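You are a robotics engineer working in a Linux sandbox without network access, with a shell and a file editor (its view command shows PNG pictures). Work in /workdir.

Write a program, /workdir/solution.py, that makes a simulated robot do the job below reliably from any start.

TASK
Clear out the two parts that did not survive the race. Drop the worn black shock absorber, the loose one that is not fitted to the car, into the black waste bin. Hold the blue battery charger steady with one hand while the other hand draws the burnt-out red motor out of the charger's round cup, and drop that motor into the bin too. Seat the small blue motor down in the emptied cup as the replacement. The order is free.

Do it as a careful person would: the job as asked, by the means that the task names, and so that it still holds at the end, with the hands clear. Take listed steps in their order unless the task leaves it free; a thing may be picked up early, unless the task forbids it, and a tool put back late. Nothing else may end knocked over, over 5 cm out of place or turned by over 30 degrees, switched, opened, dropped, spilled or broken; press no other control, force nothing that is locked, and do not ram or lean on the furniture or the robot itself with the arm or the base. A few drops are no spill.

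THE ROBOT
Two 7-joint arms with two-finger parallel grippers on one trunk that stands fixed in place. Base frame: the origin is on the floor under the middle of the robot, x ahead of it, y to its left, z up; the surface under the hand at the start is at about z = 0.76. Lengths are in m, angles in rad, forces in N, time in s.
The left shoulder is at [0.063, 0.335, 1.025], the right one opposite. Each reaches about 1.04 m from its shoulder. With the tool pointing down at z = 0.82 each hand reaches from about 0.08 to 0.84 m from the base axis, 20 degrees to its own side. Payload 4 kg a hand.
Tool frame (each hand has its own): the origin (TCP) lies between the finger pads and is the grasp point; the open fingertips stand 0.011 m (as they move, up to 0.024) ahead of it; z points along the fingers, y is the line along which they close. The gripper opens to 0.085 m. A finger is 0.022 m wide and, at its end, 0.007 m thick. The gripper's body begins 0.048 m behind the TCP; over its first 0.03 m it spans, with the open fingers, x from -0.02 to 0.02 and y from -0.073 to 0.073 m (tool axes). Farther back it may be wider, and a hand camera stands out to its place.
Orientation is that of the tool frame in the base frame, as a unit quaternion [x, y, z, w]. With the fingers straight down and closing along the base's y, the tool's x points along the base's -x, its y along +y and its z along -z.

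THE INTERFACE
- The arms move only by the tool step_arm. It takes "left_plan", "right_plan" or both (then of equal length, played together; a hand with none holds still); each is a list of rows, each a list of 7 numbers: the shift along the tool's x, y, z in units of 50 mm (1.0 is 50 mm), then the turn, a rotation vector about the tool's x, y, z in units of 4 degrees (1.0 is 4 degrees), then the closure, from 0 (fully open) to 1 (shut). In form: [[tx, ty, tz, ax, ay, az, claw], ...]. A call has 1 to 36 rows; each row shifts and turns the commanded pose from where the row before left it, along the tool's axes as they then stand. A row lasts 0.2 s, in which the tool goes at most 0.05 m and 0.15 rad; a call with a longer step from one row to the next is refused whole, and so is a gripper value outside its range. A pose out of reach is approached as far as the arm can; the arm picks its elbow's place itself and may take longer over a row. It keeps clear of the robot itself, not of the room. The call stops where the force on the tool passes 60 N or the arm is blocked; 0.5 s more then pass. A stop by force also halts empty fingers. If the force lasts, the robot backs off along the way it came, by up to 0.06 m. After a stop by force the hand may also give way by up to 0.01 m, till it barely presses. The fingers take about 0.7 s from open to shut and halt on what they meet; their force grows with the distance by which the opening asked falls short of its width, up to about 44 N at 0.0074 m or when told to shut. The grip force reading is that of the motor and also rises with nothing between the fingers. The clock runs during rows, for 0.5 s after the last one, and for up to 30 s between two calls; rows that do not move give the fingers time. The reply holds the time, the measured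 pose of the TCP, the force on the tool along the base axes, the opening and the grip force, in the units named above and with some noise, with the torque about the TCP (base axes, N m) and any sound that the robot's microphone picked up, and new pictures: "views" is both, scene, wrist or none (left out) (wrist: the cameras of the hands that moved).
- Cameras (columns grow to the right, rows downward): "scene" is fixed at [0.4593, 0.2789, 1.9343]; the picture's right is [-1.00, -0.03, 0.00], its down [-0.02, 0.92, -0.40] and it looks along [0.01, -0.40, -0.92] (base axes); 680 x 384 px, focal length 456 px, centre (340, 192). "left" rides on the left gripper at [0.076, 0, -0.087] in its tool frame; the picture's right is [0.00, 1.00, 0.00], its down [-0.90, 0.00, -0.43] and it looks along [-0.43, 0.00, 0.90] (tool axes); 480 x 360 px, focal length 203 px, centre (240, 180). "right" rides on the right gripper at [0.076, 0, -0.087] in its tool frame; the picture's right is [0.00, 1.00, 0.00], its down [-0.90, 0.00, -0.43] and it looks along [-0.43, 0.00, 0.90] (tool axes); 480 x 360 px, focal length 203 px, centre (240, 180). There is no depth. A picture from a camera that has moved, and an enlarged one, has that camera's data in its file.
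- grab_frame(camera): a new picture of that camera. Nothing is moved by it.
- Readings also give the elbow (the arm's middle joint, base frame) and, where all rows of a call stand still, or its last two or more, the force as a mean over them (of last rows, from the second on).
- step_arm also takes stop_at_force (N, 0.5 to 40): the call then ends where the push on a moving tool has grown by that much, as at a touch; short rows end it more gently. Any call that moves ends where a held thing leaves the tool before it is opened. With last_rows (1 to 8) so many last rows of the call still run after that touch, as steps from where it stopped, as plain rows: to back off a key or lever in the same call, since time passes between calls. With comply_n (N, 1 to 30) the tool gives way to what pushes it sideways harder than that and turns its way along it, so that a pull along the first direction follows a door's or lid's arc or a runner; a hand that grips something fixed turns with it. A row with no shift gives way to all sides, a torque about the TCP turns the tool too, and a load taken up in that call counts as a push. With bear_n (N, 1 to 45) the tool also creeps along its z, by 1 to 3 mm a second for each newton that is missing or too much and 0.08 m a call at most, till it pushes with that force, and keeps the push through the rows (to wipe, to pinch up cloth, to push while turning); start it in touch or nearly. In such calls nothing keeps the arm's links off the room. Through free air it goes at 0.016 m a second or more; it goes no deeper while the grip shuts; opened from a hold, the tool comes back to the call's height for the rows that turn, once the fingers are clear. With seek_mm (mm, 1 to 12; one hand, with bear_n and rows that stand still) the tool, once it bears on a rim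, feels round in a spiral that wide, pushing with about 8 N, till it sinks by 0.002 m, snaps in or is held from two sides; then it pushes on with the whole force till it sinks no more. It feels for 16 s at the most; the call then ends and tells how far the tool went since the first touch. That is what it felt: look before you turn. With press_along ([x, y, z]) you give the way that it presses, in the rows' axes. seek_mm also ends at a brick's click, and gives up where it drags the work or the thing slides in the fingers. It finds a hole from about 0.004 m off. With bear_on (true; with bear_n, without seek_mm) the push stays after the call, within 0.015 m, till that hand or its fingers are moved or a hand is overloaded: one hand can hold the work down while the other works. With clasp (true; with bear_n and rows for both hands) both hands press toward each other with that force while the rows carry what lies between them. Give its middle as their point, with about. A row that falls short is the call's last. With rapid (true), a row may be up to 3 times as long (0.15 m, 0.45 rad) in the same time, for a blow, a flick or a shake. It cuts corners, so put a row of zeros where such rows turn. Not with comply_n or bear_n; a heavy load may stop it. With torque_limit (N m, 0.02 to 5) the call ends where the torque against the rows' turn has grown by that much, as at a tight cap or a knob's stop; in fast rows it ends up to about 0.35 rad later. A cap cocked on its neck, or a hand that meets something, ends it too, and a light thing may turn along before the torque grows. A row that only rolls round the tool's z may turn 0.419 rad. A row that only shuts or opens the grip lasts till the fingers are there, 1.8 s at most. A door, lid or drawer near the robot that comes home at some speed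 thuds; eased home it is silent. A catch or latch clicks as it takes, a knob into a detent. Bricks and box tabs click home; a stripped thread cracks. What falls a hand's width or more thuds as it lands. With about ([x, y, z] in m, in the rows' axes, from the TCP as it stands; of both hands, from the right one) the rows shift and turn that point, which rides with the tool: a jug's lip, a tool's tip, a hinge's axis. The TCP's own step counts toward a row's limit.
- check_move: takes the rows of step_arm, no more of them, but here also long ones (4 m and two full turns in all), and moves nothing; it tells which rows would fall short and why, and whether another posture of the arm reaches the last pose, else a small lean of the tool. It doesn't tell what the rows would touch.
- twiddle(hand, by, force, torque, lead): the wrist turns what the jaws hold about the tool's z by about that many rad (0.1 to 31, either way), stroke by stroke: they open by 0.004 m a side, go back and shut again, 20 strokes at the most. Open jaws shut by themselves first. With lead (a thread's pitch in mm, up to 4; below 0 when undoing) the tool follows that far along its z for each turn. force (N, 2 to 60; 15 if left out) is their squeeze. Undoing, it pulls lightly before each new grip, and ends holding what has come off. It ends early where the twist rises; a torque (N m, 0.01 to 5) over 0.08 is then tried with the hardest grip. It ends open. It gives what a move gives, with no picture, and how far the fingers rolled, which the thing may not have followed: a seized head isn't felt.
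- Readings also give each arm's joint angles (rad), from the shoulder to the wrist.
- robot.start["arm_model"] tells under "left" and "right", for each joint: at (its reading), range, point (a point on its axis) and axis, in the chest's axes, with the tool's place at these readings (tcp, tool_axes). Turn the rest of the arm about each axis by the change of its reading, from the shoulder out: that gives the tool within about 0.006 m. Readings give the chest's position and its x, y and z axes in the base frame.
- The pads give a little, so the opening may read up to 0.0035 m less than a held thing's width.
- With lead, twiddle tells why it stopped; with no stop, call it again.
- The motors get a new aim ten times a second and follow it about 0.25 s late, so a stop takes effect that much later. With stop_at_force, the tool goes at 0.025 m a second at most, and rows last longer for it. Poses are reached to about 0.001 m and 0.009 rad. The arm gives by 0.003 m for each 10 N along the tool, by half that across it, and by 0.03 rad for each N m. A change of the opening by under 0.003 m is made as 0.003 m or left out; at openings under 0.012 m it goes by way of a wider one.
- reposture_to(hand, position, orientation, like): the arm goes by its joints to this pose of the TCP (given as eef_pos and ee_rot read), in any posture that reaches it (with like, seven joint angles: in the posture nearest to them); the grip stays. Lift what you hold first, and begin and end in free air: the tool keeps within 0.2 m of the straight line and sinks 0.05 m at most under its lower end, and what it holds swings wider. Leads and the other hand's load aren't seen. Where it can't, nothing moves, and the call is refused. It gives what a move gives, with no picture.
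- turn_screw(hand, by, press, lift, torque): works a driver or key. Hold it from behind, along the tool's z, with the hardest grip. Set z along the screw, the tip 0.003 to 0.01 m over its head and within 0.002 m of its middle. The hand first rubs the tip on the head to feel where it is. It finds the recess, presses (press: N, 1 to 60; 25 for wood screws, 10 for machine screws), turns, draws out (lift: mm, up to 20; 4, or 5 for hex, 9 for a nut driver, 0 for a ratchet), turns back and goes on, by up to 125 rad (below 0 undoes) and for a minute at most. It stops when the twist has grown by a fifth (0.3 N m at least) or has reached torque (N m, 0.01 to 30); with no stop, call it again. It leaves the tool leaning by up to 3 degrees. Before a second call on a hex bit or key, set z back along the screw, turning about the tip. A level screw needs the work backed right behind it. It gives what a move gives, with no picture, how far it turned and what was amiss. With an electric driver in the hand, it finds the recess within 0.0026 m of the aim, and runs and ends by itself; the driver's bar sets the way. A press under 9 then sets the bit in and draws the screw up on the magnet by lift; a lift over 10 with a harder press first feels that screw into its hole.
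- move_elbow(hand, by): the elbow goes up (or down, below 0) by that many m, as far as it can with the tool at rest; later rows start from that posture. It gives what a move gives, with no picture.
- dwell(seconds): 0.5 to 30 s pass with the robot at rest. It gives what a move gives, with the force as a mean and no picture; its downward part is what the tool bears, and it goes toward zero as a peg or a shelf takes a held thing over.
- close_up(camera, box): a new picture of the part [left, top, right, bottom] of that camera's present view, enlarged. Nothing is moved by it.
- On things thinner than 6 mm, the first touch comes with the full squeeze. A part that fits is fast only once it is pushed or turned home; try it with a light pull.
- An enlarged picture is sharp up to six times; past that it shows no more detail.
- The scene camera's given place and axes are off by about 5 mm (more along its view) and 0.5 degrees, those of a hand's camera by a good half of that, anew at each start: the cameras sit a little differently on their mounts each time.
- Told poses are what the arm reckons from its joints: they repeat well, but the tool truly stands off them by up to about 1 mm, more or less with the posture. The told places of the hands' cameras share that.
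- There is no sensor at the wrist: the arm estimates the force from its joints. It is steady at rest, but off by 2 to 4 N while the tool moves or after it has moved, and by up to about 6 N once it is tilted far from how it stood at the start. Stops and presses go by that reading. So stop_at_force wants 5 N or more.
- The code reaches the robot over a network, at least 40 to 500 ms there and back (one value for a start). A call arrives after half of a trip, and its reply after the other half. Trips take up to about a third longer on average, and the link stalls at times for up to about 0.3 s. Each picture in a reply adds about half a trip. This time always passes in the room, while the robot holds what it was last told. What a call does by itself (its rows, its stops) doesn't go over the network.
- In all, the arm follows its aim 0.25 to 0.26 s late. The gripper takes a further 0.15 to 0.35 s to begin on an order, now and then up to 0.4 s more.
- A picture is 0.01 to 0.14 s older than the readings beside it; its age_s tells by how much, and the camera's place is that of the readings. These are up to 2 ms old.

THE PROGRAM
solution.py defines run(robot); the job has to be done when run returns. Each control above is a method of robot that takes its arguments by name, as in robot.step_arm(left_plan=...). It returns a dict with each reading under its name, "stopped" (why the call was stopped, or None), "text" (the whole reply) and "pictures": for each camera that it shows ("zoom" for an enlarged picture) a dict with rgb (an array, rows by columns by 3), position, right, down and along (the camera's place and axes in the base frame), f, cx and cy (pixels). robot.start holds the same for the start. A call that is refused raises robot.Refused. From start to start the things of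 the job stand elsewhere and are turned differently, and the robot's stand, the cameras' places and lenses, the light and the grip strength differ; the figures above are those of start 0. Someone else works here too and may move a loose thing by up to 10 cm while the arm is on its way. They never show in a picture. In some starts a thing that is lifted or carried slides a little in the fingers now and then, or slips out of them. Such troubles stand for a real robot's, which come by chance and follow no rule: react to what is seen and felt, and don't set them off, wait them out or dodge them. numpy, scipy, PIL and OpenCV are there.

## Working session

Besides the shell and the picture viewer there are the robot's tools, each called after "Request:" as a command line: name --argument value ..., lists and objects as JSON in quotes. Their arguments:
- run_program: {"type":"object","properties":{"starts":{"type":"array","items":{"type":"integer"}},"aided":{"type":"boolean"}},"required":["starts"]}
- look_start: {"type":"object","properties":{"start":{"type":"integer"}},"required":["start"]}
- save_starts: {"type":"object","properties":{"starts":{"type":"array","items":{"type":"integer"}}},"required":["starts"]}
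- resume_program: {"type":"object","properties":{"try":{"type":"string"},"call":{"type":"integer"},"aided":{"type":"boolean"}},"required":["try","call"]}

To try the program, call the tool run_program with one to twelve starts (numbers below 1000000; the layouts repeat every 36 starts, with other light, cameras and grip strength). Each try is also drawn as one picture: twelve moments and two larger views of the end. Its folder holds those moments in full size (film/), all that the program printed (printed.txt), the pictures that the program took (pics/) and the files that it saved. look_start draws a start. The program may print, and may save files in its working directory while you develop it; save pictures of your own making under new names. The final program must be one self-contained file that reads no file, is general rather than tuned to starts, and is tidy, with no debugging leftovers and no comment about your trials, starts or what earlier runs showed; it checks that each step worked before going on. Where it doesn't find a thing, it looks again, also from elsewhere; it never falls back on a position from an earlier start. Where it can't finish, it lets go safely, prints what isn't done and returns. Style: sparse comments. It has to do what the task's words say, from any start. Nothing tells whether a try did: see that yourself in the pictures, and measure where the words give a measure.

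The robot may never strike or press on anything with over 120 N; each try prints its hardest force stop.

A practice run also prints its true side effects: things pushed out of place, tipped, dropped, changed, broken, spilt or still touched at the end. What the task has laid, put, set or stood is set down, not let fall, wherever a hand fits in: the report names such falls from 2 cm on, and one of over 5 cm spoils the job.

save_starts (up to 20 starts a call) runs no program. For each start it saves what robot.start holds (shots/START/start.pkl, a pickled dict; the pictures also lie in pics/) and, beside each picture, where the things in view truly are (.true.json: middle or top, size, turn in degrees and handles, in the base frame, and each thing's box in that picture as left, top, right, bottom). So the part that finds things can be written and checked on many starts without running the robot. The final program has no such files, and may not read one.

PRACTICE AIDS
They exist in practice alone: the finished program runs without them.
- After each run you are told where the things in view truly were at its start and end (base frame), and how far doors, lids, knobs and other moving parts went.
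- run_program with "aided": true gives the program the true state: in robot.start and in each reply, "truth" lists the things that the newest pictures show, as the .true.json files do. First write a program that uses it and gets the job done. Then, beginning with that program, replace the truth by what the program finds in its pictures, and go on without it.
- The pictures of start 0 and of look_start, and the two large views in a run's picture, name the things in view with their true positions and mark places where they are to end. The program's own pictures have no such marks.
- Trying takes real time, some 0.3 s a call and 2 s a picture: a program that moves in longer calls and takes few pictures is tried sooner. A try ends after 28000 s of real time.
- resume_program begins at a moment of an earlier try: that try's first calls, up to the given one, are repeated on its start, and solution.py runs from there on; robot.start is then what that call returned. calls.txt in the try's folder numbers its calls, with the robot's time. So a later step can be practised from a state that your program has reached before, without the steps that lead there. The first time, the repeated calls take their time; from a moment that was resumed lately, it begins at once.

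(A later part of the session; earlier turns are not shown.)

View /workdir/v/bin035.png

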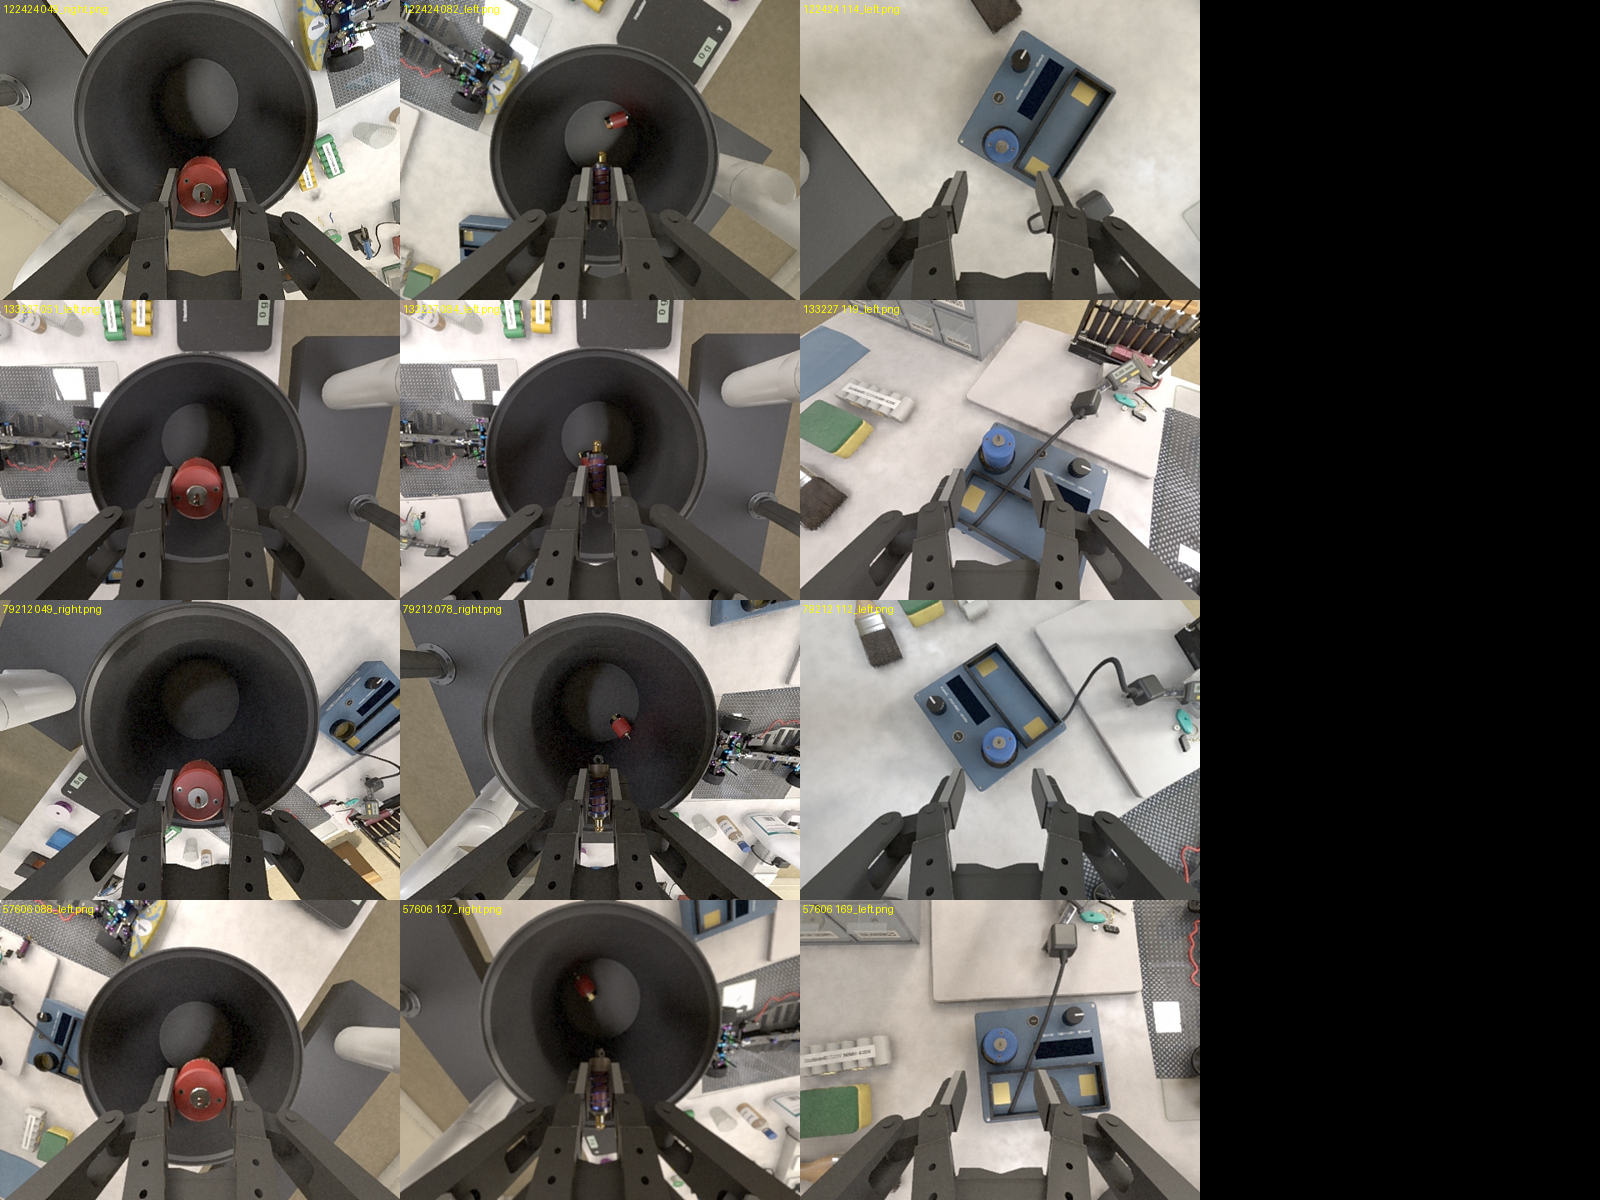

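```bash
cd /workdir; sed -n 1,50p solution.py; sed -n 520,880p solution.py
```

```text
"""Bins the worn shock absorber and the red motor, and seats the blue motor in the charger's cup."""
import contextlib
import itertools

import cv2
import numpy as np
from scipy.sparse.csgraph import dijkstra
from scipy.spatial.transform import Rotation

HANDS = ("left", "right")
UP = np.array([0.0, 0.0, 1.0])
TABLE_Z, BOARD_Z, PLATE_Z = 0.76, 0.773, 0.765
OPEN = 0.085
CAMERA = np.array([0.076, 0.0, -0.087])
NAMES = {"red": "red motor", "blue": "blue motor", "shock": "shock absorber", "bin": "waste bin",
         "charger": "charger", "bench": "bench"}

BIN_RADIUS, BIN_FOOT_RADIUS, BIN_TOP = 0.12, 0.097, 1.03
MOTOR_RADIUS, MOTOR_CAN, MOTOR_SHAFT = 0.018, 0.05, 0.066
SHOCK_RADIUS, SHOCK_LENGTH = 0.008, 0.061

# The charger, in its own frame.
DECK_Z, CUP_FLOOR_Z, CUP_RIM_Z, TRAY_RIM_Z = 0.8, 0.802, 0.82, 0.812
DECK = (-0.085, 0.085, -0.075, 0.075)
CUP, DIAL, KEY = np.array([[0.055, -0.022], [-0.045, -0.055], [0.005, -0.056]])
TRAY_WALLS = ((-0.075, 0.075, 0.008, 0.012), (-0.075, 0.075, 0.064, 0.068),
              (-0.075, -0.071, 0.008, 0.068), (0.071, 0.075, 0.008, 0.068))

# The bench, from the middle of its pit board. Solids are (x0, x1, y0, y1, top).
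TABLE = (-0.71, 0.13, -1.5, 0.585)
BOARD, PLATE, BOARD_YAW = (-0.13, 0.13, -0.164, 0.164), (-0.333, 0.1, -0.515, -0.182), 0.038
# The ends of each edge of the dark mat under the car, and the direction of its lighter side.
MAT_EDGES = np.array([[(-0.255, -0.1785), (-0.11, -0.17), (0, 1)], [(-0.11, -0.17), (0.02, -0.1682), (0, 1)],
                      [(-0.2668, -0.184), (-0.268, -0.21), (-1, 0)], [(0.0342, -0.184), (0.0342, -0.24), (1, 0)]])
CALIPER = ((-0.005, 0.06, -0.11, -0.03, 0.812), (-0.04, 0.0, -0.052, -0.022, 0.806), (-0.069, -0.04, -0.035, -0.011, 0.806))
FIXTURES = (
    (-0.046, 0.126, 0.191, 0.596, 1.06),  # drawer cabinet
    (0.054, 0.128, -0.136, 0.042, 0.83), (0.07, 0.112, -0.136, 0.042, 0.95),  # tool stand
    (-0.032, 0.015, -0.136, -0.07, 0.78),  # small parts
    (-0.275, -0.205, -0.43, -0.24, 0.826), (-0.012, 0.06, -0.452, -0.262, 0.826),  # car
    (-0.315, 0.065, -0.39, -0.28, 0.864), (-0.21, 0.0, -0.42, -0.25, 0.79),
    (-0.075, 0.04, -0.63, -0.57, 1.03), (-0.158, -0.112, -0.63, -0.585, 0.872),  # bottles
    (-0.25, -0.19, -0.632, -0.572, 0.82), (-0.41, -0.29, -0.72, -0.568, 0.784),  # cup, packs
    (-0.68, -0.465, -0.718, -0.548, 0.785), (-0.7, 0.13, -1.5, -0.74, 0.9),  # scale, far tools
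    (-0.335, -0.195, 0.222, 0.365, 0.793), (-0.425, -0.36, 0.195, 0.428, 0.777),  # sponge, brush
    (-0.365, -0.115, 0.405, 0.59, 0.764),  # cloth
)
LAMP_RING = (-0.068, -0.446, 0.11, 1.225, 1.265)
LAMP_ARM = ((0.06, -0.56, 0.77), (0.088, -0.601, 1.056), (0.2, -0.471, 1.27), (0.03, -0.455, 1.25))

        raise NoWay(f"the {hand} arm cannot make way")


def drum(kind, radius, z0, z1, centre=(0.0, 0.0), top_radius=None):
    ring = heading(np.arange(32) * np.pi / 16)
    return kind, np.vstack([ring * radius + [*centre, z0], ring * (top_radius or radius) + [*centre, z1]])


def slab(kind, x0, x1, y0, y1, z0, z1=None):
    return kind, np.array(list(itertools.product((x0, x1), (y0, y1), (z0, z0 if z1 is None else z1))))


def joined(*parts):
    return parts[0][0], np.vstack([corners for _, corners in parts])


def motor_looks(colour):
    return [joined(drum(colour, 0.018, 0.013, 0.048), drum(colour, 0.015, 0.013, 0.0508)), drum("bell", 0.017, 0, 0.01),
            drum("any", 0.0178, 0.01, 0.013), drum("any", 0.0065, 0.0508, 0.0535), drum("any", 0.0016, 0.0535, 0.066)]


# How the things look: convex parts in the thing's frame, each with its kind of colour, the main one first.
LOOKS = {
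    "bench": [slab("rough", -0.85, 0.27, -1.2, 0.72, -0.001), slab("plain", *TABLE, 0.0),
              slab("rough", -0.265, 0.037, -0.517, -0.183, 0.005), slab("dark", -0.68, -0.465, -0.718, -0.548, 0.02),
              slab("deck", -0.357, -0.122, 0.415, 0.582, 0.003), slab("green", -0.333, -0.267, 0.258, 0.355, 0.03),
              slab("dark", -0.418, -0.368, 0.203, 0.26, 0.01), slab("brass", -0.41, -0.365, -0.72, -0.585, 0.02),
              slab("green", -0.338, -0.293, -0.71, -0.575, 0.02), slab("any", -0.046, 0.126, 0.191, 0.596, 0.0, 0.3),
              slab("any", 0.054, 0.128, -0.136, 0.042, 0.0, 0.15), slab("any", -0.71, 0.13, -1.5, -0.75, 0.001)],
    "bin": [drum("dark", BIN_FOOT_RADIUS, 0.0, BIN_TOP - TABLE_Z, top_radius=BIN_RADIUS)],
    "charger": [joined(slab("deck", -0.085, 0.085, -0.072, 0.072, -0.04, 0.0),
                       slab("deck", -0.082, 0.082, -0.075, 0.075, -0.04, 0.0)),
                slab("brass", -0.069, -0.047, 0.024, 0.052, 0.0), slab("brass", 0.047, 0.069, 0.024, 0.052, 0.0),
                slab("dark", -0.0727, 0.0077, -0.0262, -0.0024, 0.0), *(slab("dark", *wall, 0.0, 0.0115) for wall in TRAY_WALLS),
                drum("dark", 0.0118, 0.0, 0.0155, DIAL), drum("cup", 0.0236, 0.0, 0.018, CUP)],
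    "red": motor_looks("red"),
    "blue": motor_looks("blue"),
    "shock": [drum("plum", 0.006, -0.01, 0.016), drum("dim", 0.0078, -0.0225, -0.01), drum("dim", 0.0035, -0.03, -0.0225),
              drum("dim", 0.007, 0.016, 0.019), drum("gold", 0.0028, 0.021, 0.03)],
}
# The mix of red, green and blue in which each kind stands out.
CONTRAST = {"deck": (-1, 0, 1), "dark": (-0.3, -0.3, -0.3), "cup": (-0.3, -0.3, -0.3), "bell": (-0.3, -0.3, -0.3),
            "brass": (1, 0.5, -0.5),
            "red": (1, -1, 0), "blue": (-0.3, -1, 1.1), "dim": (-0.3, -0.3, -0.3), "plum": (0.2, -1, 0.2),
            "gold": (0.5, 0.5, -1)}


def middle_of(name):
    return LOOKS[name][0][1].mean(0)


def sort_colours(colour):
    """How much each pixel of a white-balanced picture is of each kind of colour."""
    red, green, blue = cv2.split(np.log(colour + 0.06))
    warm, cool, light = red - green, blue - green, colour.max(2)
    lit = ramp(light, 0.08, 0.16)
    kinds = {
        "dark": ramp(light, 0.38, 0.26),
        "dim": ramp(light, 0.7, 0.55),
        "plain": ramp(np.hypot(warm, cool), 0.16, 0.1) * ramp(light, 0.58, 0.72),
        "deck": ramp(cool - warm, 0.12, 0.24) * ramp(cool, 0.02, 0.08) * ramp(cool, 0.36, 0.28) * lit,
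        "blue": ramp(cool, 0.26, 0.34) * ramp(warm, -0.05, -0.15) * lit,
        "red": ramp(warm, 0.35, 0.55) * ramp(cool, -0.4, -0.28) * lit,
        "green": ramp(warm, -0.15, -0.3) * ramp(cool, -0.05, -0.15) * lit,
        "gold": ramp(cool, -0.15, -0.3) * ramp(warm, -0.15, -0.05) * lit,
        "plum": ramp(warm + cool, 0.12, 0.25) * ramp(abs(warm - 0.25), 0.5, 0.38) * ramp(cool, -0.08, -0.02) * lit,
    }
    kinds["brass"] = np.maximum(kinds["gold"] * ramp(cool, -0.28, -0.38), ramp(light, 1.15, 1.3))
    kinds["cup"] = np.max([kinds[k] for k in ("dark", "red", "blue", "brass")], axis=0)
    kinds["bell"] = np.maximum(kinds["dark"], kinds["gold"]) * (1 - kinds["red"]) * (1 - kinds["blue"])
    kinds["rough"] = 1 - kinds["plain"]
    return kinds


def lattice(step, count):
    steps = np.arange(-count, count + 1) * step
    return np.transpose(grid(steps, steps, [0.0]))


def fill(image, polygon, value):
    cv2.fillConvexPoly(image, np.round(np.clip(polygon, -1e4, 1e4) * 16).astype(np.int32), value, shift=4)


def sample(image, pixels):
    return cv2.remap(image, pixels.astype(np.float32), None, cv2.INTER_LINEAR)


def rings(centres, radii):
    """Directions that graze the balls, seen from the origin."""
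    distance = np.linalg.norm(centres, axis=1, keepdims=True)
    line, sine = centres / distance, np.minimum(radii[:, None] / distance, 0.99)
    side = unit(np.cross(line, [0.6, 0.8, 0.01]))
    angle = np.arange(16)[:, None, None] * np.pi / 8
    rim = line * np.sqrt(1 - sine ** 2) + sine * (side * np.cos(angle) + np.cross(line, side) * np.sin(angle))
    return rim.transpose(1, 0, 2)


class View:
    """A picture with its camera, sorted by colour, and without the robot's own parts."""

    def __init__(self, picture, white, centres, radii):
        self.eye, self.f = np.array(picture["position"]), picture["f"]
        self.axes = np.array([picture[key] for key in ("right", "down", "along")])
        self.centre = np.array([picture["cx"], picture["cy"]]) - 0.5
        colour = cv2.GaussianBlur(np.array(picture["rgb"], np.float32), (0, 0), 0.7)
        self.size = np.array(colour.shape[1::-1])
        self.free = np.ones(colour.shape[:2], np.float32)
        for rim in rings(centres - self.eye, radii):
            if (rim @ self.axes[2]).min() > 0.02:
                fill(self.free, self.project(self.eye + rim), 0)
        self.white = self.bench_colour(colour) if white is None else white
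        self.colour = (colour / self.white).astype(np.float32)
        self.kinds = sort_colours(self.colour)
        self.match = {kind: (share - 0.4) / 0.6 * self.free for kind, share in self.kinds.items()}

    def bench_colour(self, colour):
        x, y = np.meshgrid(np.arange(0.25, 0.95, 0.01), np.arange(-0.5, 0.5, 0.01))
        pixels = self.project(np.dstack([x, y, 0 * x + TABLE_Z]))
        seen = sample(colour, pixels)[sample(self.free, pixels) > 0.9]
        seen = seen if len(seen) > 300 else colour.reshape(-1, 3)
        seen = seen[np.argsort(seen.sum(1))]
        return np.median(seen[int(0.65 * len(seen)):int(0.92 * len(seen))], axis=0)

    def project(self, points):
        ahead = (points - self.eye) @ self.axes.T
        return self.f * ahead[..., :2] / np.maximum(ahead[..., 2:], 0.004) + self.centre

    def on_level(self, pixel, z):
        ray = np.r_[(pixel - self.centre) / self.f, 1] @ self.axes
        return self.eye + ray * (z - self.eye[2]) / min(ray[2], -1e-3)

    def outlines(self, name, pose):
        """Kind, corners and their pixels of each part's outline, the rearmost part first."""
        height, found = (self.eye - pose[0]) @ pose[1][:, 2], []
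        for kind, corners in sorted(LOOKS[name], key=lambda part: -abs(height - part[1][:, 2].mean())):
            pixels = self.project(corners @ pose[1].T + pose[0])
            hull = cv2.convexHull(pixels.astype(np.float32), returnPoints=False)[:, 0]
            found.append((kind, corners[hull], pixels[hull]))
        return found

    def likeness(self, name, pose):
        """How well the thing in this pose explains the picture (up to 1), and the share of it that is in view."""
        outlines = self.outlines(name, pose)
        pixels = np.vstack([outline[2] for outline in outlines])
        span = np.ptp(pixels, axis=0).max()
        if span > 4 * self.size[0] or span < 4 or np.any(pixels.max(0) < 0) or np.any(pixels.min(0) > self.size):
            return 0.0, 0.0
        step = max(span / 70, 0.5)
        corner, count = pixels.min(0) - 6 * step, (np.ptp(pixels, axis=0) / step + 13).astype(int)
        label = np.zeros(count[::-1], np.uint8)
        for k, (_, _, polygon) in enumerate(outlines):
            fill(label, (polygon - corner) / step, k + 1)
        warp = np.array([[step, 0, corner[0]], [0, step, corner[1]]])

        def crop(image):
            return cv2.warpAffine(image, warp, tuple(count), flags=cv2.INTER_LINEAR | cv2.WARP_INVERSE_MAP)

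        free, outside = crop(self.free), cv2.dilate(label, np.ones((3, 3))) == 0
        total, area, seen = 0.0, 0.0, free[label > 0].mean()
        for kind in {outline[0] for outline in outlines} - {"any"}:
            mask = np.array([False] + [outline[0] == kind for outline in outlines])[label]
            if mask.any():
                around = (cv2.dilate(np.uint8(mask), np.ones((11, 11))) > 0) & ~mask
                spill = (crop(self.kinds[kind]) * outside * free)[around].sum() / (free[around].sum() + 1)
                weight = {"gold": 3, "dim": 0.4}.get(kind, 1)
                total += weight * (crop(self.match[kind])[mask].sum() - spill * free[mask].sum())
                area += weight * free[mask].sum()
                if kind == LOOKS[name][0][0]:
                    seen = min(seen, free[mask].mean())
        return total / (area + 1), seen

    def edges(self, name, pose, reach):
        """Points on the thing's outlines, their normals in the picture, and the pixels of the edges found there."""
        outlines = self.outlines(name, pose)
        label = np.zeros(self.size[::-1], np.float32)
        for k, (_, _, polygon) in enumerate(outlines):
            fill(label, polygon, k + 1)
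        kinds = np.array(["any"] + [outline[0] for outline in outlines])
        mixes = np.array([CONTRAST.get(kind, (0, 0, 0)) for kind in kinds], float)
        points, normals, owners = [], [], []
        for k, (_, corners, polygon) in enumerate(outlines):
            sides = np.roll(polygon, -1, 0) - polygon
            lengths = np.linalg.norm(sides, axis=1)
            run = np.r_[0, np.cumsum(lengths)]
            place = np.interp(np.arange(1, run[-1], 3), run, np.arange(len(run)))
            side = place.astype(int)
            points.append(corners[side] + (np.roll(corners, -1, 0) - corners)[side] * (place - side)[:, None])
            normals.append(sides[side, ::-1] * [1, -1] / lengths[side, None])
            owners.append(np.full(len(side), k + 1))
        pixels = self.project(np.vstack(points) @ pose[1].T + pose[0])
        shown = np.all((pixels > 0) & (pixels < self.size), axis=1)
        points, normals, owners = (np.concatenate(part)[shown] for part in (points, normals, owners))
        pixels = pixels[shown]
        if not shown.any():
            return points, normals, pixels
        offsets = np.arange(-reach - 1, reach + 1.1, 0.5)
        lines = pixels[:, None] + normals[:, None] * offsets[:, None]
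        inner, outer = cv2.remap(label, (pixels[:, None] + normals[:, None] * [[-1.5], [1.5]]).astype(np.float32),
                                 None, cv2.INTER_NEAREST).astype(int).T
        mix = mixes[inner] - mixes[outer]
        profile = (sample(self.colour, lines) * mix[:, None]).sum(2)
        slope = profile[:, :-4] - profile[:, 4:]
        peak = np.argmax(slope * np.exp(-0.5 * (offsets[2:-2] / reach) ** 2), axis=1).clip(1, slope.shape[1] - 2)
        before, top, after = (slope[np.arange(len(peak)), peak + k] for k in (-1, 0, 1))
        good = (inner == owners) & (outer < owners) & (sample(self.free, lines).min(1) > 0.9)
        good &= (top > 0.035) & (top >= before) & (top >= after)
        found = offsets[peak + 2] + 0.25 * (after - before) / np.maximum(2 * top - before - after, 1e-6)
        return points[good], normals[good], (pixels + normals * found[:, None])[good]

    def fit(self, name, pose, give, axes=np.eye(3), reach=0.005):
        """Lays the thing's outlines on the picture's edges; give is its freedom along and about the axes."""
        middle = middle_of(name)
        scale = self.f / np.linalg.norm(pose[0] - self.eye)

        def moved(x):
            rotation = Rotation.from_rotvec(axes @ (x[3:] * give[3:])).as_matrix() @ pose[1]
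            return pose[0] + axes @ (x[:3] * give[:3]) + (pose[1] - rotation) @ middle, rotation

        def misses(x):
            p, r = moved(x)
            return ((self.project(points @ r.T + p) - pixels) * normals).sum(1)

        x, give = np.zeros(6), np.array(give)
        for share in (1, 0.7, 0.4, 0.2, 0.1):
            width = max(reach * scale * share, 2.0)
            points, normals, pixels = self.edges(name, moved(x), int(np.ceil(width)))
            if len(points) < 12:
                break
            for _ in range(3):
                miss = misses(x)
                slopes = np.array([misses(x + 1e-3 * e) - miss for e in np.eye(6)]) * 1e3
                weighted = slopes * min(1, 40 / len(miss)) / (0.3 * width) ** 2 / (1 + (miss / (0.4 * width)) ** 2) ** 2
                x = x - np.linalg.solve(weighted @ slopes.T + np.eye(6), weighted @ miss + x)
        return moved(x)

    def contrast(self, darker, lighter):
        """For each row of darker points, how well it stands out from the row of lighter ones beside it."""
        light, a, b = np.log(self.colour.max(2) + 0.04), self.project(darker), self.project(lighter)
        rise = np.tanh((sample(light, b) - sample(light, a)) / 0.7)
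        return (sample(self.free, a) * sample(self.free, b) * (rise - 0.3)).mean(1)

    def rim_near(self, point):
        """The middle of the bin's rim, a ring that is darker within; None unless it stands out near the point."""
        ring, middle = heading(np.arange(90) * np.pi / 45), np.r_[point[:2], BIN_TOP]
        for step, count, band in ((0.005, 26, 0.007), (0.001, 8, 0.004)):
            middles = middle + lattice(step, count)
            contrast = self.contrast(*(middles[:, None] + ring * (BIN_RADIUS + side) for side in (-band, band)))
            middle = middles[np.argmax(contrast)]
            rivals = contrast[np.linalg.norm(middles - middle, axis=1) > 0.025]
            if len(rivals) and contrast.max() < max(0.15, rivals.max() + 0.08):
                return None
        return middle

    def bench_error(self, bench):
        """How far the bench stands from this pose, judged by the edges of its mat if they are seen from above."""
        line = self.eye - np.r_[placed(board_of(bench), MAT_EDGES[1, 0]), TABLE_Z]
        if np.linalg.norm(line) > 0.45 or unit(line)[2] < 0.85:
            return np.zeros(3)
        points, shifts = np.linspace(MAT_EDGES[:, 0], MAT_EDGES[:, 1], 12), lattice(0.001, 12)
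        rows = [placed(board_of(bench), points + side * MAT_EDGES[:, 2]).reshape(-1, 2) for side in (-0.002, 0.002)]
        contrast = self.contrast(*(np.c_[row, np.full(len(row), TABLE_Z + 0.002)] + shifts[:, None] for row in rows))
        contrast -= 2 * np.linalg.norm(shifts, axis=1)
        return shifts[np.argmax(contrast)] * (contrast.max() > 0.17)

    def blobs(self, kind, z):
        """Pixels at the middle of the larger patches of a kind of colour that lie over the floor."""
        mask = cv2.morphologyEx(np.uint8(self.kinds[kind] * self.free > 0.5), cv2.MORPH_CLOSE, np.ones((3, 3)))
        _, _, stats, middles = cv2.connectedComponentsWithStats(mask)
        return [pixel for pixel, area in zip(middles[1:], stats[1:, 4]) if area >= 8
                and area * (np.linalg.norm(self.on_level(pixel, z) - self.eye) / self.f) ** 2 > 8e-5]


def likeness(views, name, pose):
    scores, shares = np.array([view.likeness(name, pose) for view in views]).T
    return scores @ shares / max(shares.sum(), 0.5 if name in ("bin", "charger") else 0.9)


def polish(views, name, pose, step, swing=0.0, shares=(1, 0.5, 0.25)):
    """Shifts and turns the thing on its level for as long as that makes it more like the pictures."""
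    best, moves = likeness(views, name, pose), np.eye(3 if swing else 2, 3) * [step, step, swing]
    for share in shares:
        for _ in range(8):
            pivot = pose[1] @ middle_of(name)
            tries = [(pose[0] + [x, y, 0] + pivot - turn(UP, yaw) @ pivot, turn(UP, yaw) @ pose[1])
                     for x, y, yaw in np.vstack([moves, -moves]) * share]
            scores = [likeness(views, name, candidate) for candidate in tries]
            if max(scores) <= best:
                break
            best, pose = max(scores), tries[np.argmax(scores)]
    return best, pose


def overlay(views, name, z, level, cell, yaws, most=3):
    """Scores and poses at height z in which the thing's top view lies best on the pictures, flattened to a level."""
    half = int(max(np.abs(corners[:, :2]).max() for _, corners in LOOKS[name]) * 1.1 / cell) + 1
    xs, ys = np.arange(-half, 1.3 / cell + half) * cell, np.arange(-0.9 / cell - half, 0.9 / cell + half) * cell
    x, y = np.meshgrid(xs, ys)
    pixels = [view.project(np.dstack([x, y, 0 * x + level])) for view in views]
    kinds = sorted({kind for kind, _ in LOOKS[name]} - {"any"})
    plans = {kind: sum(sample(view.match[kind], at) for view, at in zip(views, pixels)) for kind in kinds}
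    scores = []
    for yaw in yaws:
        label = np.zeros((2 * half + 1, 2 * half + 1), np.uint8)
        for kind, corners in LOOKS[name]:
            polygon = cv2.convexHull(np.float32(corners @ turn(UP, yaw)[:2].T / cell + half))
            fill(label, polygon, kinds.index(kind) + 1 if kind in kinds else 0)
        masks = [np.float32(label == k + 1) for k in range(len(kinds))]
        scores.append(sum(cv2.matchTemplate(plans[kind], mask, cv2.TM_CCORR) / np.sqrt(mask.sum() + 1)
                          for kind, mask in zip(kinds, masks)))
    scores, poses = np.array(scores), []
    for _ in range(most):
        k, row, column = np.unravel_index(np.argmax(scores), scores.shape)
        poses.append((scores[k, row, column], upright(xs[column + half], ys[row + half], z, yaws[k])))
        alike = np.cos(yaws - yaws[k]) > 0.8
        scores[alike, max(row - half // 2, 0):row + half // 2, max(column - half // 2, 0):column + half // 2] = -np.inf
    return poses


def rests(name, level):
    """Ways in which a small thing may rest: its rotation, and the height of its main part over the surface."""
    def tipped(tilt, count):
        return turn(UP, np.arange(count) * 2 * np.pi / count) @ turn([0, 1, 0], tilt)

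    if name == "shock":
        return [(r, SHOCK_RADIUS) for r in tipped(np.pi / 2, 20)]
    askew_in_cup = [(r, 0.038) for r in tipped(0.75, 10)] if level == DECK_Z else []
    return [(np.eye(3), 0.032), *((r, MOTOR_RADIUS) for r in tipped(np.pi / 2, 12)), *askew_in_cup]


def pointing(axis):
    return Rotation.align_vectors([axis], [UP])[0].as_matrix()


def best_first(found):
    return sorted(found, key=lambda entry: -entry[0])


def mount_error(view, tool, width):
    """How far a hand's camera sits from its told place, in the tool frame, judged by the finger pads."""
    y, tip = width / 2, tip_reach(width)
    # The ends of each edge of a pad, and the direction of its lighter side.
    edges = np.array([[(0.011, y + 0.0014, tip - 0.035), (0.011, y + 0.0014, tip - 0.002), (0, 1, 0)],
                      [(0.011, y + 0.0075, tip - 0.035), (0.011, y + 0.0075, tip - 0.018), (0, -1, 0)],
                      [(0.011, y + 0.002, tip - 0.0375), (0.011, y + 0.007, tip - 0.0375), (0, 0, 1)],
                      [(-0.011, y, tip - 0.035), (-0.011, y, tip - 0.004), (0, -1, 0)],
                      [(-0.008, y, tip), (0.009, y, tip), (0, -1, 0)]])
    edges = np.vstack([edges, edges * [1, -1, 1]])
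    points = np.linspace(edges[:, 0], edges[:, 1], 7)
    lighter, darker = ((points + side * edges[:, 2]).reshape(-1, 3) for side in (0.0008, -0.0008))
    light, error = np.log(view.colour.mean(2) + 0.05), np.zeros(3)
    for step in (0.001, 0.0002):
        errors = error + np.transpose(grid(np.arange(-11, 12), np.arange(-11, 12), np.arange(-18, 19))) * step @ view.axes
        a, b = (sample(light, view.project(tool[0] + side @ tool[1].T - errors[:, None])) for side in (lighter, darker))
        contrast = np.tanh((a - b) / 0.35).mean(1)
        error = errors[np.argmax(contrast)]
    return error @ tool[1] if contrast.max() > 0.5 else np.zeros(3)


class Sight:
    """Keeps track of where the things are."""
```

```bash
cd /workdir; sed -n 878,1264p solution.py; sed -n 1533,1548p solution.py
```

```text
class Sight:
    """Keeps track of where the things are."""

    SURE = {"bin": 0.45, "charger": 0.24, "red": 0.45, "blue": 0.45, "shock": 0.42}
    CELLS = np.dstack(np.meshgrid(np.arange(0.1, 1.15, 0.004), np.arange(-0.8, 0.8, 0.004), [0.0]))

    def __init__(self, pilot):
        self.pilot, self.known = pilot, {}
        self.lost = {"shock": None, "blue": None}  # things to be found, and where they last were
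        self.glimpsed = set()  # things seen only in passing
        self.white, self.mount = {}, {}
        self.dark = np.zeros((2, *self.CELLS.shape[:2]), bool)
        self.lumps, self.cords = np.empty((2, 0, 3))

    def solids(self, without=()):
        solids = [solid for name, pose in self.known.items() if name not in without for solid in SOLIDS[name](pose)]
        return solids + [post(lump, 0.02, 0.825) for lump in self.lumps]

    def cords_near(self, point, reach):
        return [post(cord, 0.003, cord[2] + 0.01) for cord in self.cords if np.linalg.norm(cord - point) < reach]

    def ground(self, point):
        if "charger" in self.known and within(DECK, local(self.known["charger"], point)):
            return DECK_Z
        xy = local(board_of(self.known["bench"]), point)
        return BOARD_Z if within(BOARD, xy) else PLATE_Z if within(PLATE, xy) else TABLE_Z

    def cup(self):
        return np.r_[placed(self.known["charger"], CUP), CUP_FLOOR_Z]

    def in_cup(self, name):
        if name not in self.known or "charger" not in self.known:
            return False
        off = self.known[name][0] - self.cup()
        return self.known[name][1][2, 2] > 0.98 and abs(off[2]) < 0.008 and np.hypot(*off[:2]) < 0.009

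    def in_bin(self, point, margin):
        return np.linalg.norm((point - self.known["bin"][0])[..., :2], axis=-1) < BIN_RADIUS - margin

    def board_edge(self):
        """If the shock absorber lies too close along the pit board for a finger: the way out from that edge,
        and the shift along it that gets it past the board's free corner."""
        (middle, rotation), board = self.known["shock"], board_of(self.known["bench"])
        xy = local(board, middle)
        off = np.abs(xy) - BOARD[1::2]
        k = np.argmax(off)
        out, sense = board[1][:, k] * np.sign(xy[k]), -1 if k else 1
        if middle[2] > BOARD_Z + 0.003 or off[k] > 0.026 or abs(out @ rotation[:, 2]) > 0.5:
            return None
        return out, board[1][:, 1 - k] * (sense * (BOARD[1::2][1 - k] + 0.037) - xy[1 - k])

    def note(self, name, pose):
        riders = [motor for motor in ("red", "blue") if name == "charger" and self.in_cup(motor)]
        self.known[name] = pose
        self.lost.pop(name, None)
        self.glimpsed.discard(name)
        for motor in riders:
            self.known[motor] = upright(*self.cup())

    def view(self, camera, picture, load=True):
        pilot = self.pilot
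        bodies = [pilot.arms[h].body(pilot.joints(h), pilot.balls(h) if load else hand_balls(pilot.width(h))) for h in HANDS]
        if camera in self.mount:
            picture = {**picture, "position": picture["position"] + pilot.pose(camera)[1] @ self.mount[camera]}
        view = View(picture, self.white.get(camera), np.vstack([body[0][0] for body in bodies]),
                    np.concatenate([body[1] for body in bodies]) * 1.1 + 0.001)
        self.white[camera] = view.white
        return view

    def look(self, camera):
        picture = self.pilot.call("grab_frame", camera=camera)["pictures"][camera]
        if camera in HANDS and camera not in self.mount:
            self.mount[camera] = mount_error(self.view(camera, picture), self.pilot.pose(camera), self.pilot.width(camera))
        view, bench = self.view(camera, picture), self.known.get("bench")
        if bench:
            self.known["bench"] = bench[0] + view.bench_error(bench), bench[1]
        return view

    def zoom(self, camera, view, name, pose, load=True):
        """An enlarged view of the thing."""
        pixels = np.clip(np.vstack([outline[2] for outline in view.outlines(name, pose)]), 0, view.size)
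        share = np.clip(np.max((np.ptp(pixels, axis=0) * 1.1 + 30) / view.size), 0.25, 1)
        corner = np.clip((pixels.min(0) + pixels.max(0) - share * view.size) / 2, 0, (1 - share) * view.size)
        frame = [int(v) for v in (*corner, *(corner + share * view.size))]
        return self.view(camera, self.pilot.call("close_up", camera=camera, box=frame)["pictures"]["zoom"], load)

    def orient(self):
        """Finds the bench, the bin and the charger, with the wrists turned anew for each further look."""
        pilot, views = self.pilot, []
        for roll in (0, 1.2, -2.4):
            for hand in HANDS if roll else ():
                pilot.glide(hand, [(pilot.aim[hand][0], pilot.aim[hand][1] @ turn(UP, roll))])
            views += [self.look(camera) for camera in ("scene", *HANDS)]
            (best, rough), (second, _) = overlay(views, "bench", TABLE_Z, 0.77, 0.01, np.radians(np.arange(0, 360, 5)), 2)
            yaws = yaw_of(rough) + np.radians(np.arange(-3, 4))
            self.known["bench"] = overlay(views, "bench", TABLE_Z, 0.77, 0.004, yaws, 1)[0][1]
            for name in ("bin", "charger"):
                score, pose = self.candidates(views, name)[0]
                if score > self.SURE[name]:
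                    self.known[name] = pose
            if best > 1.1 * second and len(self.known) == 3:
                break
        if best <= 1.1 * second or "bin" not in self.known:
            raise Trouble("the bench and the bin cannot be made out")
        for view in views:
            self.note_clutter(view)

    def may_lie(self, view, point):
        """Whether the view could show a loose thing here, rather than something of like colour on the bench."""
        xy, tall = local(self.known["bench"], point), [box(self.known["bench"], *part) for part in FIXTURES + CALIPER]
        line = point + UP * 0.01 + unit(view.eye - point) * np.arange(0.01, 0.25, 0.015)[:, None]
        return within(TABLE, xy, 0.02) and distance_to(tall, line).min() > -0.008

    def candidates(self, views, name):
        """Likenesses and poses of the thing in the pictures, the best first."""
        if name == "bin":
            poses = overlay(views, name, TABLE_Z, 0.98, 0.01, np.zeros(1))
            return best_first(polish(views, name, pose, 0.02) for _, pose in poses)
        if name == "charger":
            poses = overlay(views, name, DECK_Z, DECK_Z, 0.005, np.radians(np.arange(0, 360, 10)), 4)
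            return best_first(polish(views, name, pose, 0.008, 0.1) for _, pose in poses)
        found = []
        for view in views:
            for pixel in view.blobs(LOOKS[name][0][0], BOARD_Z):
                levels = [level for level in (TABLE_Z, BOARD_Z, DECK_Z) if self.may_lie(view, view.on_level(pixel, level + 0.01))]
                poses = [(view.on_level(pixel, level + height) - r @ middle_of(name), r)
                         for level in levels for r, height in rests(name, level)
                         if abs(self.ground(view.on_level(pixel, level + height)) - level) < 0.007]
                poses = best_first((likeness([view], name, pose), pose) for pose in poses)
                if poses and poses[0][0] > -0.15:
                    poses = best_first(polish([view], name, pose, 0.003, 0.15, (1,)) for _, pose in poses[:12])
                    found.append(best_first(polish([view], name, pose, 0.002, 0.08) for _, pose in poses[:3])[0])
        return best_first(found)

    def settle(self, view, name, pose):
        """Fits the thing to the picture's edges, and then to the surface that it stands or lies on."""
        if name == "charger":
            base, rotation = view.fit(name, pose, [0.01, 0.01, 0.0015, 0, 0, 0.05])
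            return np.r_[base[:2], DECK_Z], rotation
        free = view.fit(name, pose, [0.01, 0.01, 0.008, 0.15, 0.15, 0.15])
        middle, axis = free[0] + free[1] @ middle_of(name), free[1][:, 2]
        if axis[2] > 0.975:
            rotation, height, swing = np.eye(3), middle_of(name)[2], 0
        elif abs(axis[2]) < (0.35 if name == "shock" else 0.2):
            rotation, height, swing = pointing(unit(axis * [1, 1, 0])), SHOCK_RADIUS if name == "shock" else MOTOR_RADIUS, 0.1
        else:
            return free
        length = np.outer((-0.018, 0, 0.018), rotation[:, 2])
        around = middle + 0.005 * heading(np.arange(8) * np.pi / 4)
        levels = np.array([max(map(self.ground, place + length)) for place in around])
        misses = middle[2] + 0.002 - height - levels
        if np.abs(misses).min() > (0.006 + 0.02 * np.linalg.norm(view.eye - middle) if swing else 0.025):
            return free
        middle = view.on_level(view.project(middle), levels[np.argmin(np.abs(misses))] + height)
        return view.fit(name, (middle - rotation @ middle_of(name), rotation), [0.005, 0.005, 0, 0, 0, swing], reach=0.003)

    def in_sight(self, view, name):
        pose = self.known[name]
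        middle = pose[0] + pose[1] @ middle_of(name) * [1, 1, 0] + UP * 0.02
        line = middle + (view.eye - middle) * np.linspace(0.1, 1, 15)[:, None]
        return view.likeness(name, pose)[1] > 0.75 and distance_to(self.solids((name,)), line).min() > 0.01

    def forget(self, name):
        if name in self.known and name not in ("bin", "charger"):
            self.lost[name] = self.known.pop(name)[0]

    def detect(self, name, hand, view):
        """Looks for the thing in a hand's view, first where it was, and makes sure of it in an enlarged view."""
        def guesses():
            if name in self.known:
                yield self.near_known(view, name)
            yield from self.candidates([view], name)[:3]

        for score, pose in guesses():
            if score > 0.5 * self.SURE[name]:
                near = self.zoom(hand, view, name, pose)
                tries = [(0, pose)] + ([] if name == "charger" else self.candidates([near], name)[:1])
                fits = [(rough, self.settle(near, name, guess)) for rough, guess in tries]
                fits = [(likeness([near], name, fit), rough, fit) for rough, fit in fits]
                score, pose = max(max(fit[:2]) for fit in fits), best_first(fits)[0][2]
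            if score > self.SURE[name]:
                self.note(name, pose)
                return True
        return False

    def near_known(self, view, name):
        return polish([view], name, self.known[name], 0.004, 0.05)

    def has_moved(self, name, hand):
        view = self.look(hand)
        score, pose = self.near_known(view, name)
        return view.likeness(name, self.known[name])[1] > 0.4 and (
            score < 0.3 * self.SURE[name] or np.linalg.norm(pose[0] - self.known[name][0]) > 0.012)

    def review(self, view, but):
        """Takes note of what else the view shows: things that have moved, and clutter."""
        for name in [name for name in ("charger", "red", "blue", "shock") if name != but]:
            gone = name in self.known and self.in_sight(view, name) and self.near_known(view, name)[0] < 0.1
            if gone:
                self.forget(name)
            if gone or name in self.lost:
                score, pose = next(iter(self.candidates([view], name)), (0, None))
                if score > self.SURE[name]:
                    self.note(name, pose)
                    self.glimpsed.add(name)
        self.note_clutter(view)

    def note_clutter(self, view):
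        """Maps dark things on the open bench: thick ones like the charger's plug, and thin ones like its cord."""
        bench, close = self.known["bench"], view.eye[2] < TABLE_Z + 0.48
        solids = [solid for name, pose in self.known.items() if name != "bench" for solid in SOLIDS[name](pose)]
        solids += [box(bench, *fixture[:4], max(fixture[4], 0.81)) for fixture in FIXTURES]
        free = cv2.erode(view.free, np.ones((9, 9)), borderValue=0)
        free[int(0.62 * len(free)):] *= view.eye[2] > 1.6
        open_bench = within(TABLE, local(bench, self.CELLS), -0.02) & ~within(PLATE, local(board_of(bench), self.CELLS), 0.025)
        found = []
        for dark, level, size, usable in zip(self.dark, (0.795, 0.768), (7, 1), (True, close)):
            points = self.CELLS + UP * level
            pixels = view.project(points)
            now = sample(view.colour.max(2), pixels) < np.where(dark, 0.58, 0.48)
            news = usable & open_bench & (now != dark) & (sample(free, pixels) > 0.9) & (unit(view.eye - points)[..., 2] > 0.72)
            feet = view.eye + (points[news] - view.eye) * (view.eye[2] - TABLE_Z) / (view.eye[2] - level)
            lines = feet[:, None] + (view.eye - feet)[:, None] * np.linspace(0, 1, 20)[:, None] ** 2
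            news[news] = distance_to(solids, lines).min(1) > 0.008
            dark[news] = now[news]
            spots = points[cv2.erode(np.uint8(dark), cv2.getStructuringElement(cv2.MORPH_ELLIPSE, (size, size))) > 0]
            spots = spots[np.unique(spots // 0.012, axis=0, return_index=True)[1]]
            found.append(spots[distance_to(solids, spots) > 0.015])
        xy = local(board_of(bench), found[1])
        self.lumps = found[0][distance_to([box(bench, *FIXTURES[0])], found[0]) > 0.09]  # the cabinet's shade is as dark
        self.cords = found[1][within(BOARD, xy, -0.007) | ~within(BOARD, xy, 0.007)]

    def inspect(self, name, hand):
        """Looks at the thing from where the hand is, and searches for it if it is not to be seen from there."""
        view = self.look(hand)
        if self.detect(name, hand, view):
            self.review(view, name)
        else:
            self.search(name)

    def search(self, name):
        """Looks over the bench from above, place by place, till the thing is seen."""
        self.forget(name)
        bench = self.known["bench"]
        places = placed(bench, [(-0.05, -0.05), (0.0, 0.1), (-0.3, 0.0), (-0.55, 0.05), (-0.3, 0.33), (-0.55, 0.35),
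                                (-0.18, -0.3), (-0.42, -0.25), (-0.62, -0.2), (-0.5, -0.5), (-0.15, -0.52)])
        hints, last = [], self.known[name][0] if name in self.known else self.lost.get(name)
        if last is not None:
            places = places[np.argsort(np.linalg.norm(places - last[:2], axis=1))]
            hints = [pose[0][:2] for score, pose in self.candidates([self.look("scene")], name)[:1] if score > 0.25]
            hints.append(last[:2])
        for place in (*hints, *places):
            hand = self.look_down_on(np.r_[place, BOARD_Z + 0.02])
            if hand:
                view = self.look(hand)
                if self.detect(name, hand, view):
                    self.review(view, name)
                    return
                self.note_clutter(view)
        raise Missing(f"the {NAMES[name]} is nowhere to be seen")

    def need(self, name):
        if name not in self.known:
            self.search(name)

    def look_down_on(self, point):
        """Brings a free hand's camera over the point, and tells which; None if neither gets there."""
        pilot, solids, found = self.pilot, self.solids(), []
        azimuth, tilt, roll, distance = grid(np.radians(np.arange(0, 360, 30)), np.radians([0, 15, 30, 45, 60]),
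                                             np.radians(np.arange(0, 360, 45)), [0.27, 0.35, 0.43])
        rotation = leaning(azimuth, tilt, roll)
        line = rotation @ unit(np.array([-0.2, 0, 1]))
        eye = point - line * distance[:, None]
        clear = distance_to(solids, point + (eye - point)[:, None] * np.linspace(0.3, 1, 8)[:, None]).min(1)
        merit = -5 * line[:, 2] - 5 * distance + 25 * np.minimum(clear, 0.04)
        for hand in [h for h in HANDS if h != pilot.busy and not len(pilot.load[h])]:
            q, index = pilot.arms[hand].postures(eye - rotation @ CAMERA, rotation, (0.0,))
            if len(q):
                good = (pilot.arms[hand].slack(q) > 0.2) & (pilot.clearance(hand, q, solids) > 0.03) & (clear[index] > 0)
                score = merit[index] - 0.3 * np.linalg.norm(q - pilot.joints(hand), axis=1)
                found += [(score[k], hand, q[k]) for k in np.flatnonzero(good)]
        for _, hand, q in best_first(found)[:30:10]:
            try:
                if pilot.claw[hand] < 1:
                    pilot.grip(hand, 0)
                pilot.travel(hand, q, solids)
            except NoWay:
                continue
            return hand
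        return None

    def follow_charger(self):
        """Follows the charger in the scene camera, if it has been moved."""
        view, was = self.look("scene"), self.known["charger"]
        here, _ = polish([view], "charger", was, 0.004, shares=(1,))
        score, pose = self.candidates([view], "charger")[0]
        if (view.likeness("charger", was)[1] > 0.4 and score > max(here + 0.15, 1.3 * self.SURE["charger"])
                and 0.02 < np.linalg.norm(pose[0] - was[0]) < 0.13):
            self.note("charger", pose)

    def follow_bin(self, camera):
        """Makes sure of the bin, if the camera shows its rim; the scene camera is only good for large shifts."""
        rim = self.look(camera).rim_near(self.known["bin"][0])
        if rim is not None and (camera in HANDS or not self.in_bin(rim, BIN_RADIUS - 0.035)):
            self.note("bin", upright(*rim[:2], TABLE_Z))
        return rim is not None

    def in_hand(self, hand, name, grasp, view):
        """The held motor's pose in the tool frame, as the hand's camera sees it now."""
        p, r = self.pilot.pose(hand)
        pose = (p + r @ grasp[0], r @ grasp[1])
        near = self.zoom(hand, view, name, pose, load=False)
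        fits = []
        for tilt, slide in itertools.product((None, -0.4, -0.2, 0.0, 0.2, 0.4), (0.0, 0.009, 0.018)):
            swing = turn(r[:, 1], tilt or 0.0)
            fit = near.fit(name, (p + swing @ (pose[0] - p) - UP * slide, swing @ pose[1]),
                           [0.005, 0.001, 0.005, 0, 0 if tilt is None else 0.2, 0], r)
            support = near.likeness(name, fit)[0] + 0.2 * np.log(1 + len(near.edges(name, fit, 2)[0]))
            fits.append((support + 0.1 * (tilt is None) - 3 * slide, fit))
        fit = best_first(fits)[0][1]
        return ((fit[0] - p) @ r, r.T @ fit[1]) if near.likeness(name, fit)[0] > 0.3 else grasp


STAND_OFF, LIFT, PUSH = 0.075, 0.06, 0.1


def tip_drop(rotation, width):
    """How far the lowest corner of the fingertips lies under the TCP."""
    return (-rotation[..., 2, 2] * tip_reach(width) + 0.011 * np.abs(rotation[..., 2, 0])
            + (width / 2 + 0.005) * np.abs(rotation[..., 2, 1]))


def closing_room(position, rotation, widest, narrowest, solids):
    """How near the fingertips come to the solids while they close."""
    width, x, side, y, back = grid(np.linspace(widest, narrowest, 4), [-0.011, 0, 0.011], [-1, 1], [0, 0.007], [0, 0.006])
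    corners = np.c_[x, side * (width / 2 + y), tip_reach(width) - back]
    near = [solid for solid in solids if distance_to([solid], position[:1]).min(initial=1) < 0.15]
    return distance_to(near, position[:, None] + corners @ rotation.transpose(0, 2, 1)).min(1)


def camera_under(rotation):
    return rotation[:, 2, 0] < -0.1


def motor_grips(pose):
    """Tool poses that grip the can near its top, and the style of each: its tilt, roll and depth on the motor."""
    base, axis = pose[0], pose[1][:, 2]
    side = unit(np.cross(UP, axis)) if axis[2] < 0.99 else np.array([0.0, 1, 0])
    styles = np.transpose(grid(np.radians(np.arange(0, 161, 5)), [0, np.pi], [0.013, 0.006]))
    azimuth, style = grid(np.radians(np.arange(-180, 180, 10)), np.arange(len(styles)))
    tilt, roll, depth = styles[style].T
    rotation = np.array([np.cross(side, axis), side, axis]).T @ leaning(azimuth, tilt, roll)
    position = base + axis * 0.0395 - rotation[:, :, 2] * (tip_reach(2 * MOTOR_RADIUS) - depth)[:, None]
    floor = base[2] - MOTOR_RADIUS * np.hypot(*axis[:2])
    keep = (rotation[:, 2, 2] < 0.1) & (position[:, 2] - tip_drop(rotation, 2 * MOTOR_RADIUS) > floor + 0.001)
    keep &= (depth > 0.01) | (tilt > 0.5)
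    return position[keep], rotation[keep], style[keep], 100 * (depth[keep] - 0.013)


def shock_grips(pose, places, solids):
    """Tool poses that grip the shock absorber across its body at these places along it, and the merit of each."""
    middle, axis = pose[0], pose[1][:, 2]
    skew, tilt, roll, along, over = grid(np.radians(np.arange(-55, 56, 5)), np.radians(np.arange(-65, 66, 5)),
                                         [0, np.pi], places, [0.0015, 0.0055])
    azimuth, pivot = np.arctan2(axis[1], axis[0]), middle + axis * along[:, None]
    rotation = leaning(azimuth + skew, tilt, roll)
    position = pivot - rotation[:, :, 2] * (tip_reach(2 * SHOCK_RADIUS) - 0.005)
    position[:, 2] = middle[2] - SHOCK_RADIUS + over + tip_drop(rotation, 2 * SHOCK_RADIUS)
    # The closing fingers swing it square to them.
    share, end = grid(np.linspace(0, 1, 4), [-SHOCK_LENGTH / 2, SHOCK_LENGTH / 2])
    room = distance_to(solids, pivot[:, None] + heading(azimuth + skew[:, None] * share) * (end - along[:, None])[..., None])
    merit = -3 * skew ** 2 - 0.8 * np.abs(tilt) - 400 * over - 0.3 * camera_under(rotation)
    return position, rotation, np.where(room.min(1) < np.minimum(room[:, :2].min(1) - 0.001, 0.006), -np.inf, merit)


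def end_grips(name, pose, solids):
    """Tool poses that grip a lying thing by its two ends, and the merit of each."""
    axis, tip = pose[1][:, 2], tip_reach(0.06)
    middle = pose[0] + axis * (0 if name == "shock" else MOTOR_SHAFT / 2)
    tilt, roll, aside, depth = grid(np.radians(np.arange(-70, 71, 5)), [0, np.pi], [-0.007, -0.004, 0, 0.004, 0.007],
                                    [0.0025, 0.004, 0.008])
    rotation = leaning(np.arctan2(axis[1], axis[0]) + np.pi / 2 + 0 * tilt, tilt, roll)
    position = middle - rotation[:, :, 0] * aside[:, None] - rotation[:, :, 2] * (tip - depth)[:, None]
    margin = np.min([closing_room(position, rotation, OPEN, 0.06, solids), depth, 0.011 - np.abs(aside)], axis=0)
    return position, rotation, 500 * margin - 4 - np.abs(tilt) - 0.3 * camera_under(rotation)


    def bin_merit(self, hand):
        """How well this hand gets over the bin; minus infinity if it does not."""
        position, rotation, merit = self.drop_poses()
        q, index = self.pilot.arms[hand].postures(position, rotation, (0.0,))
        if not len(q):
            return -np.inf
        good = (self.pilot.arms[hand].slack(q) > 0.15) & (self.pilot.clearance(hand, q, self.sight.solids(), both=False) > 0.005)
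        return 0.5 * merit[index[good]].max(initial=-np.inf)

    def lower_into_bin(self, lowest):
        """Goes as deep into the bin as the hand has room, for a short fall."""
        pilot, hand, pose = self.pilot, self.hand, self.sight.known["bin"]
        (p, r), arm = pilot.aim[hand], pilot.arms[hand]
        dx, dy, z = grid(np.arange(-0.04, 0.041, 0.01), np.arange(-0.04, 0.041, 0.01), np.arange(lowest, p[2], 0.02))
        goals = np.c_[pose[0][0] + dx, pose[0][1] + dy, z]
        trail, good = arm.follow(np.tile(pilot.joints(hand), (len(z), 1)), *between(p, r, goals, r, np.arange(1, 11) / 10))
```

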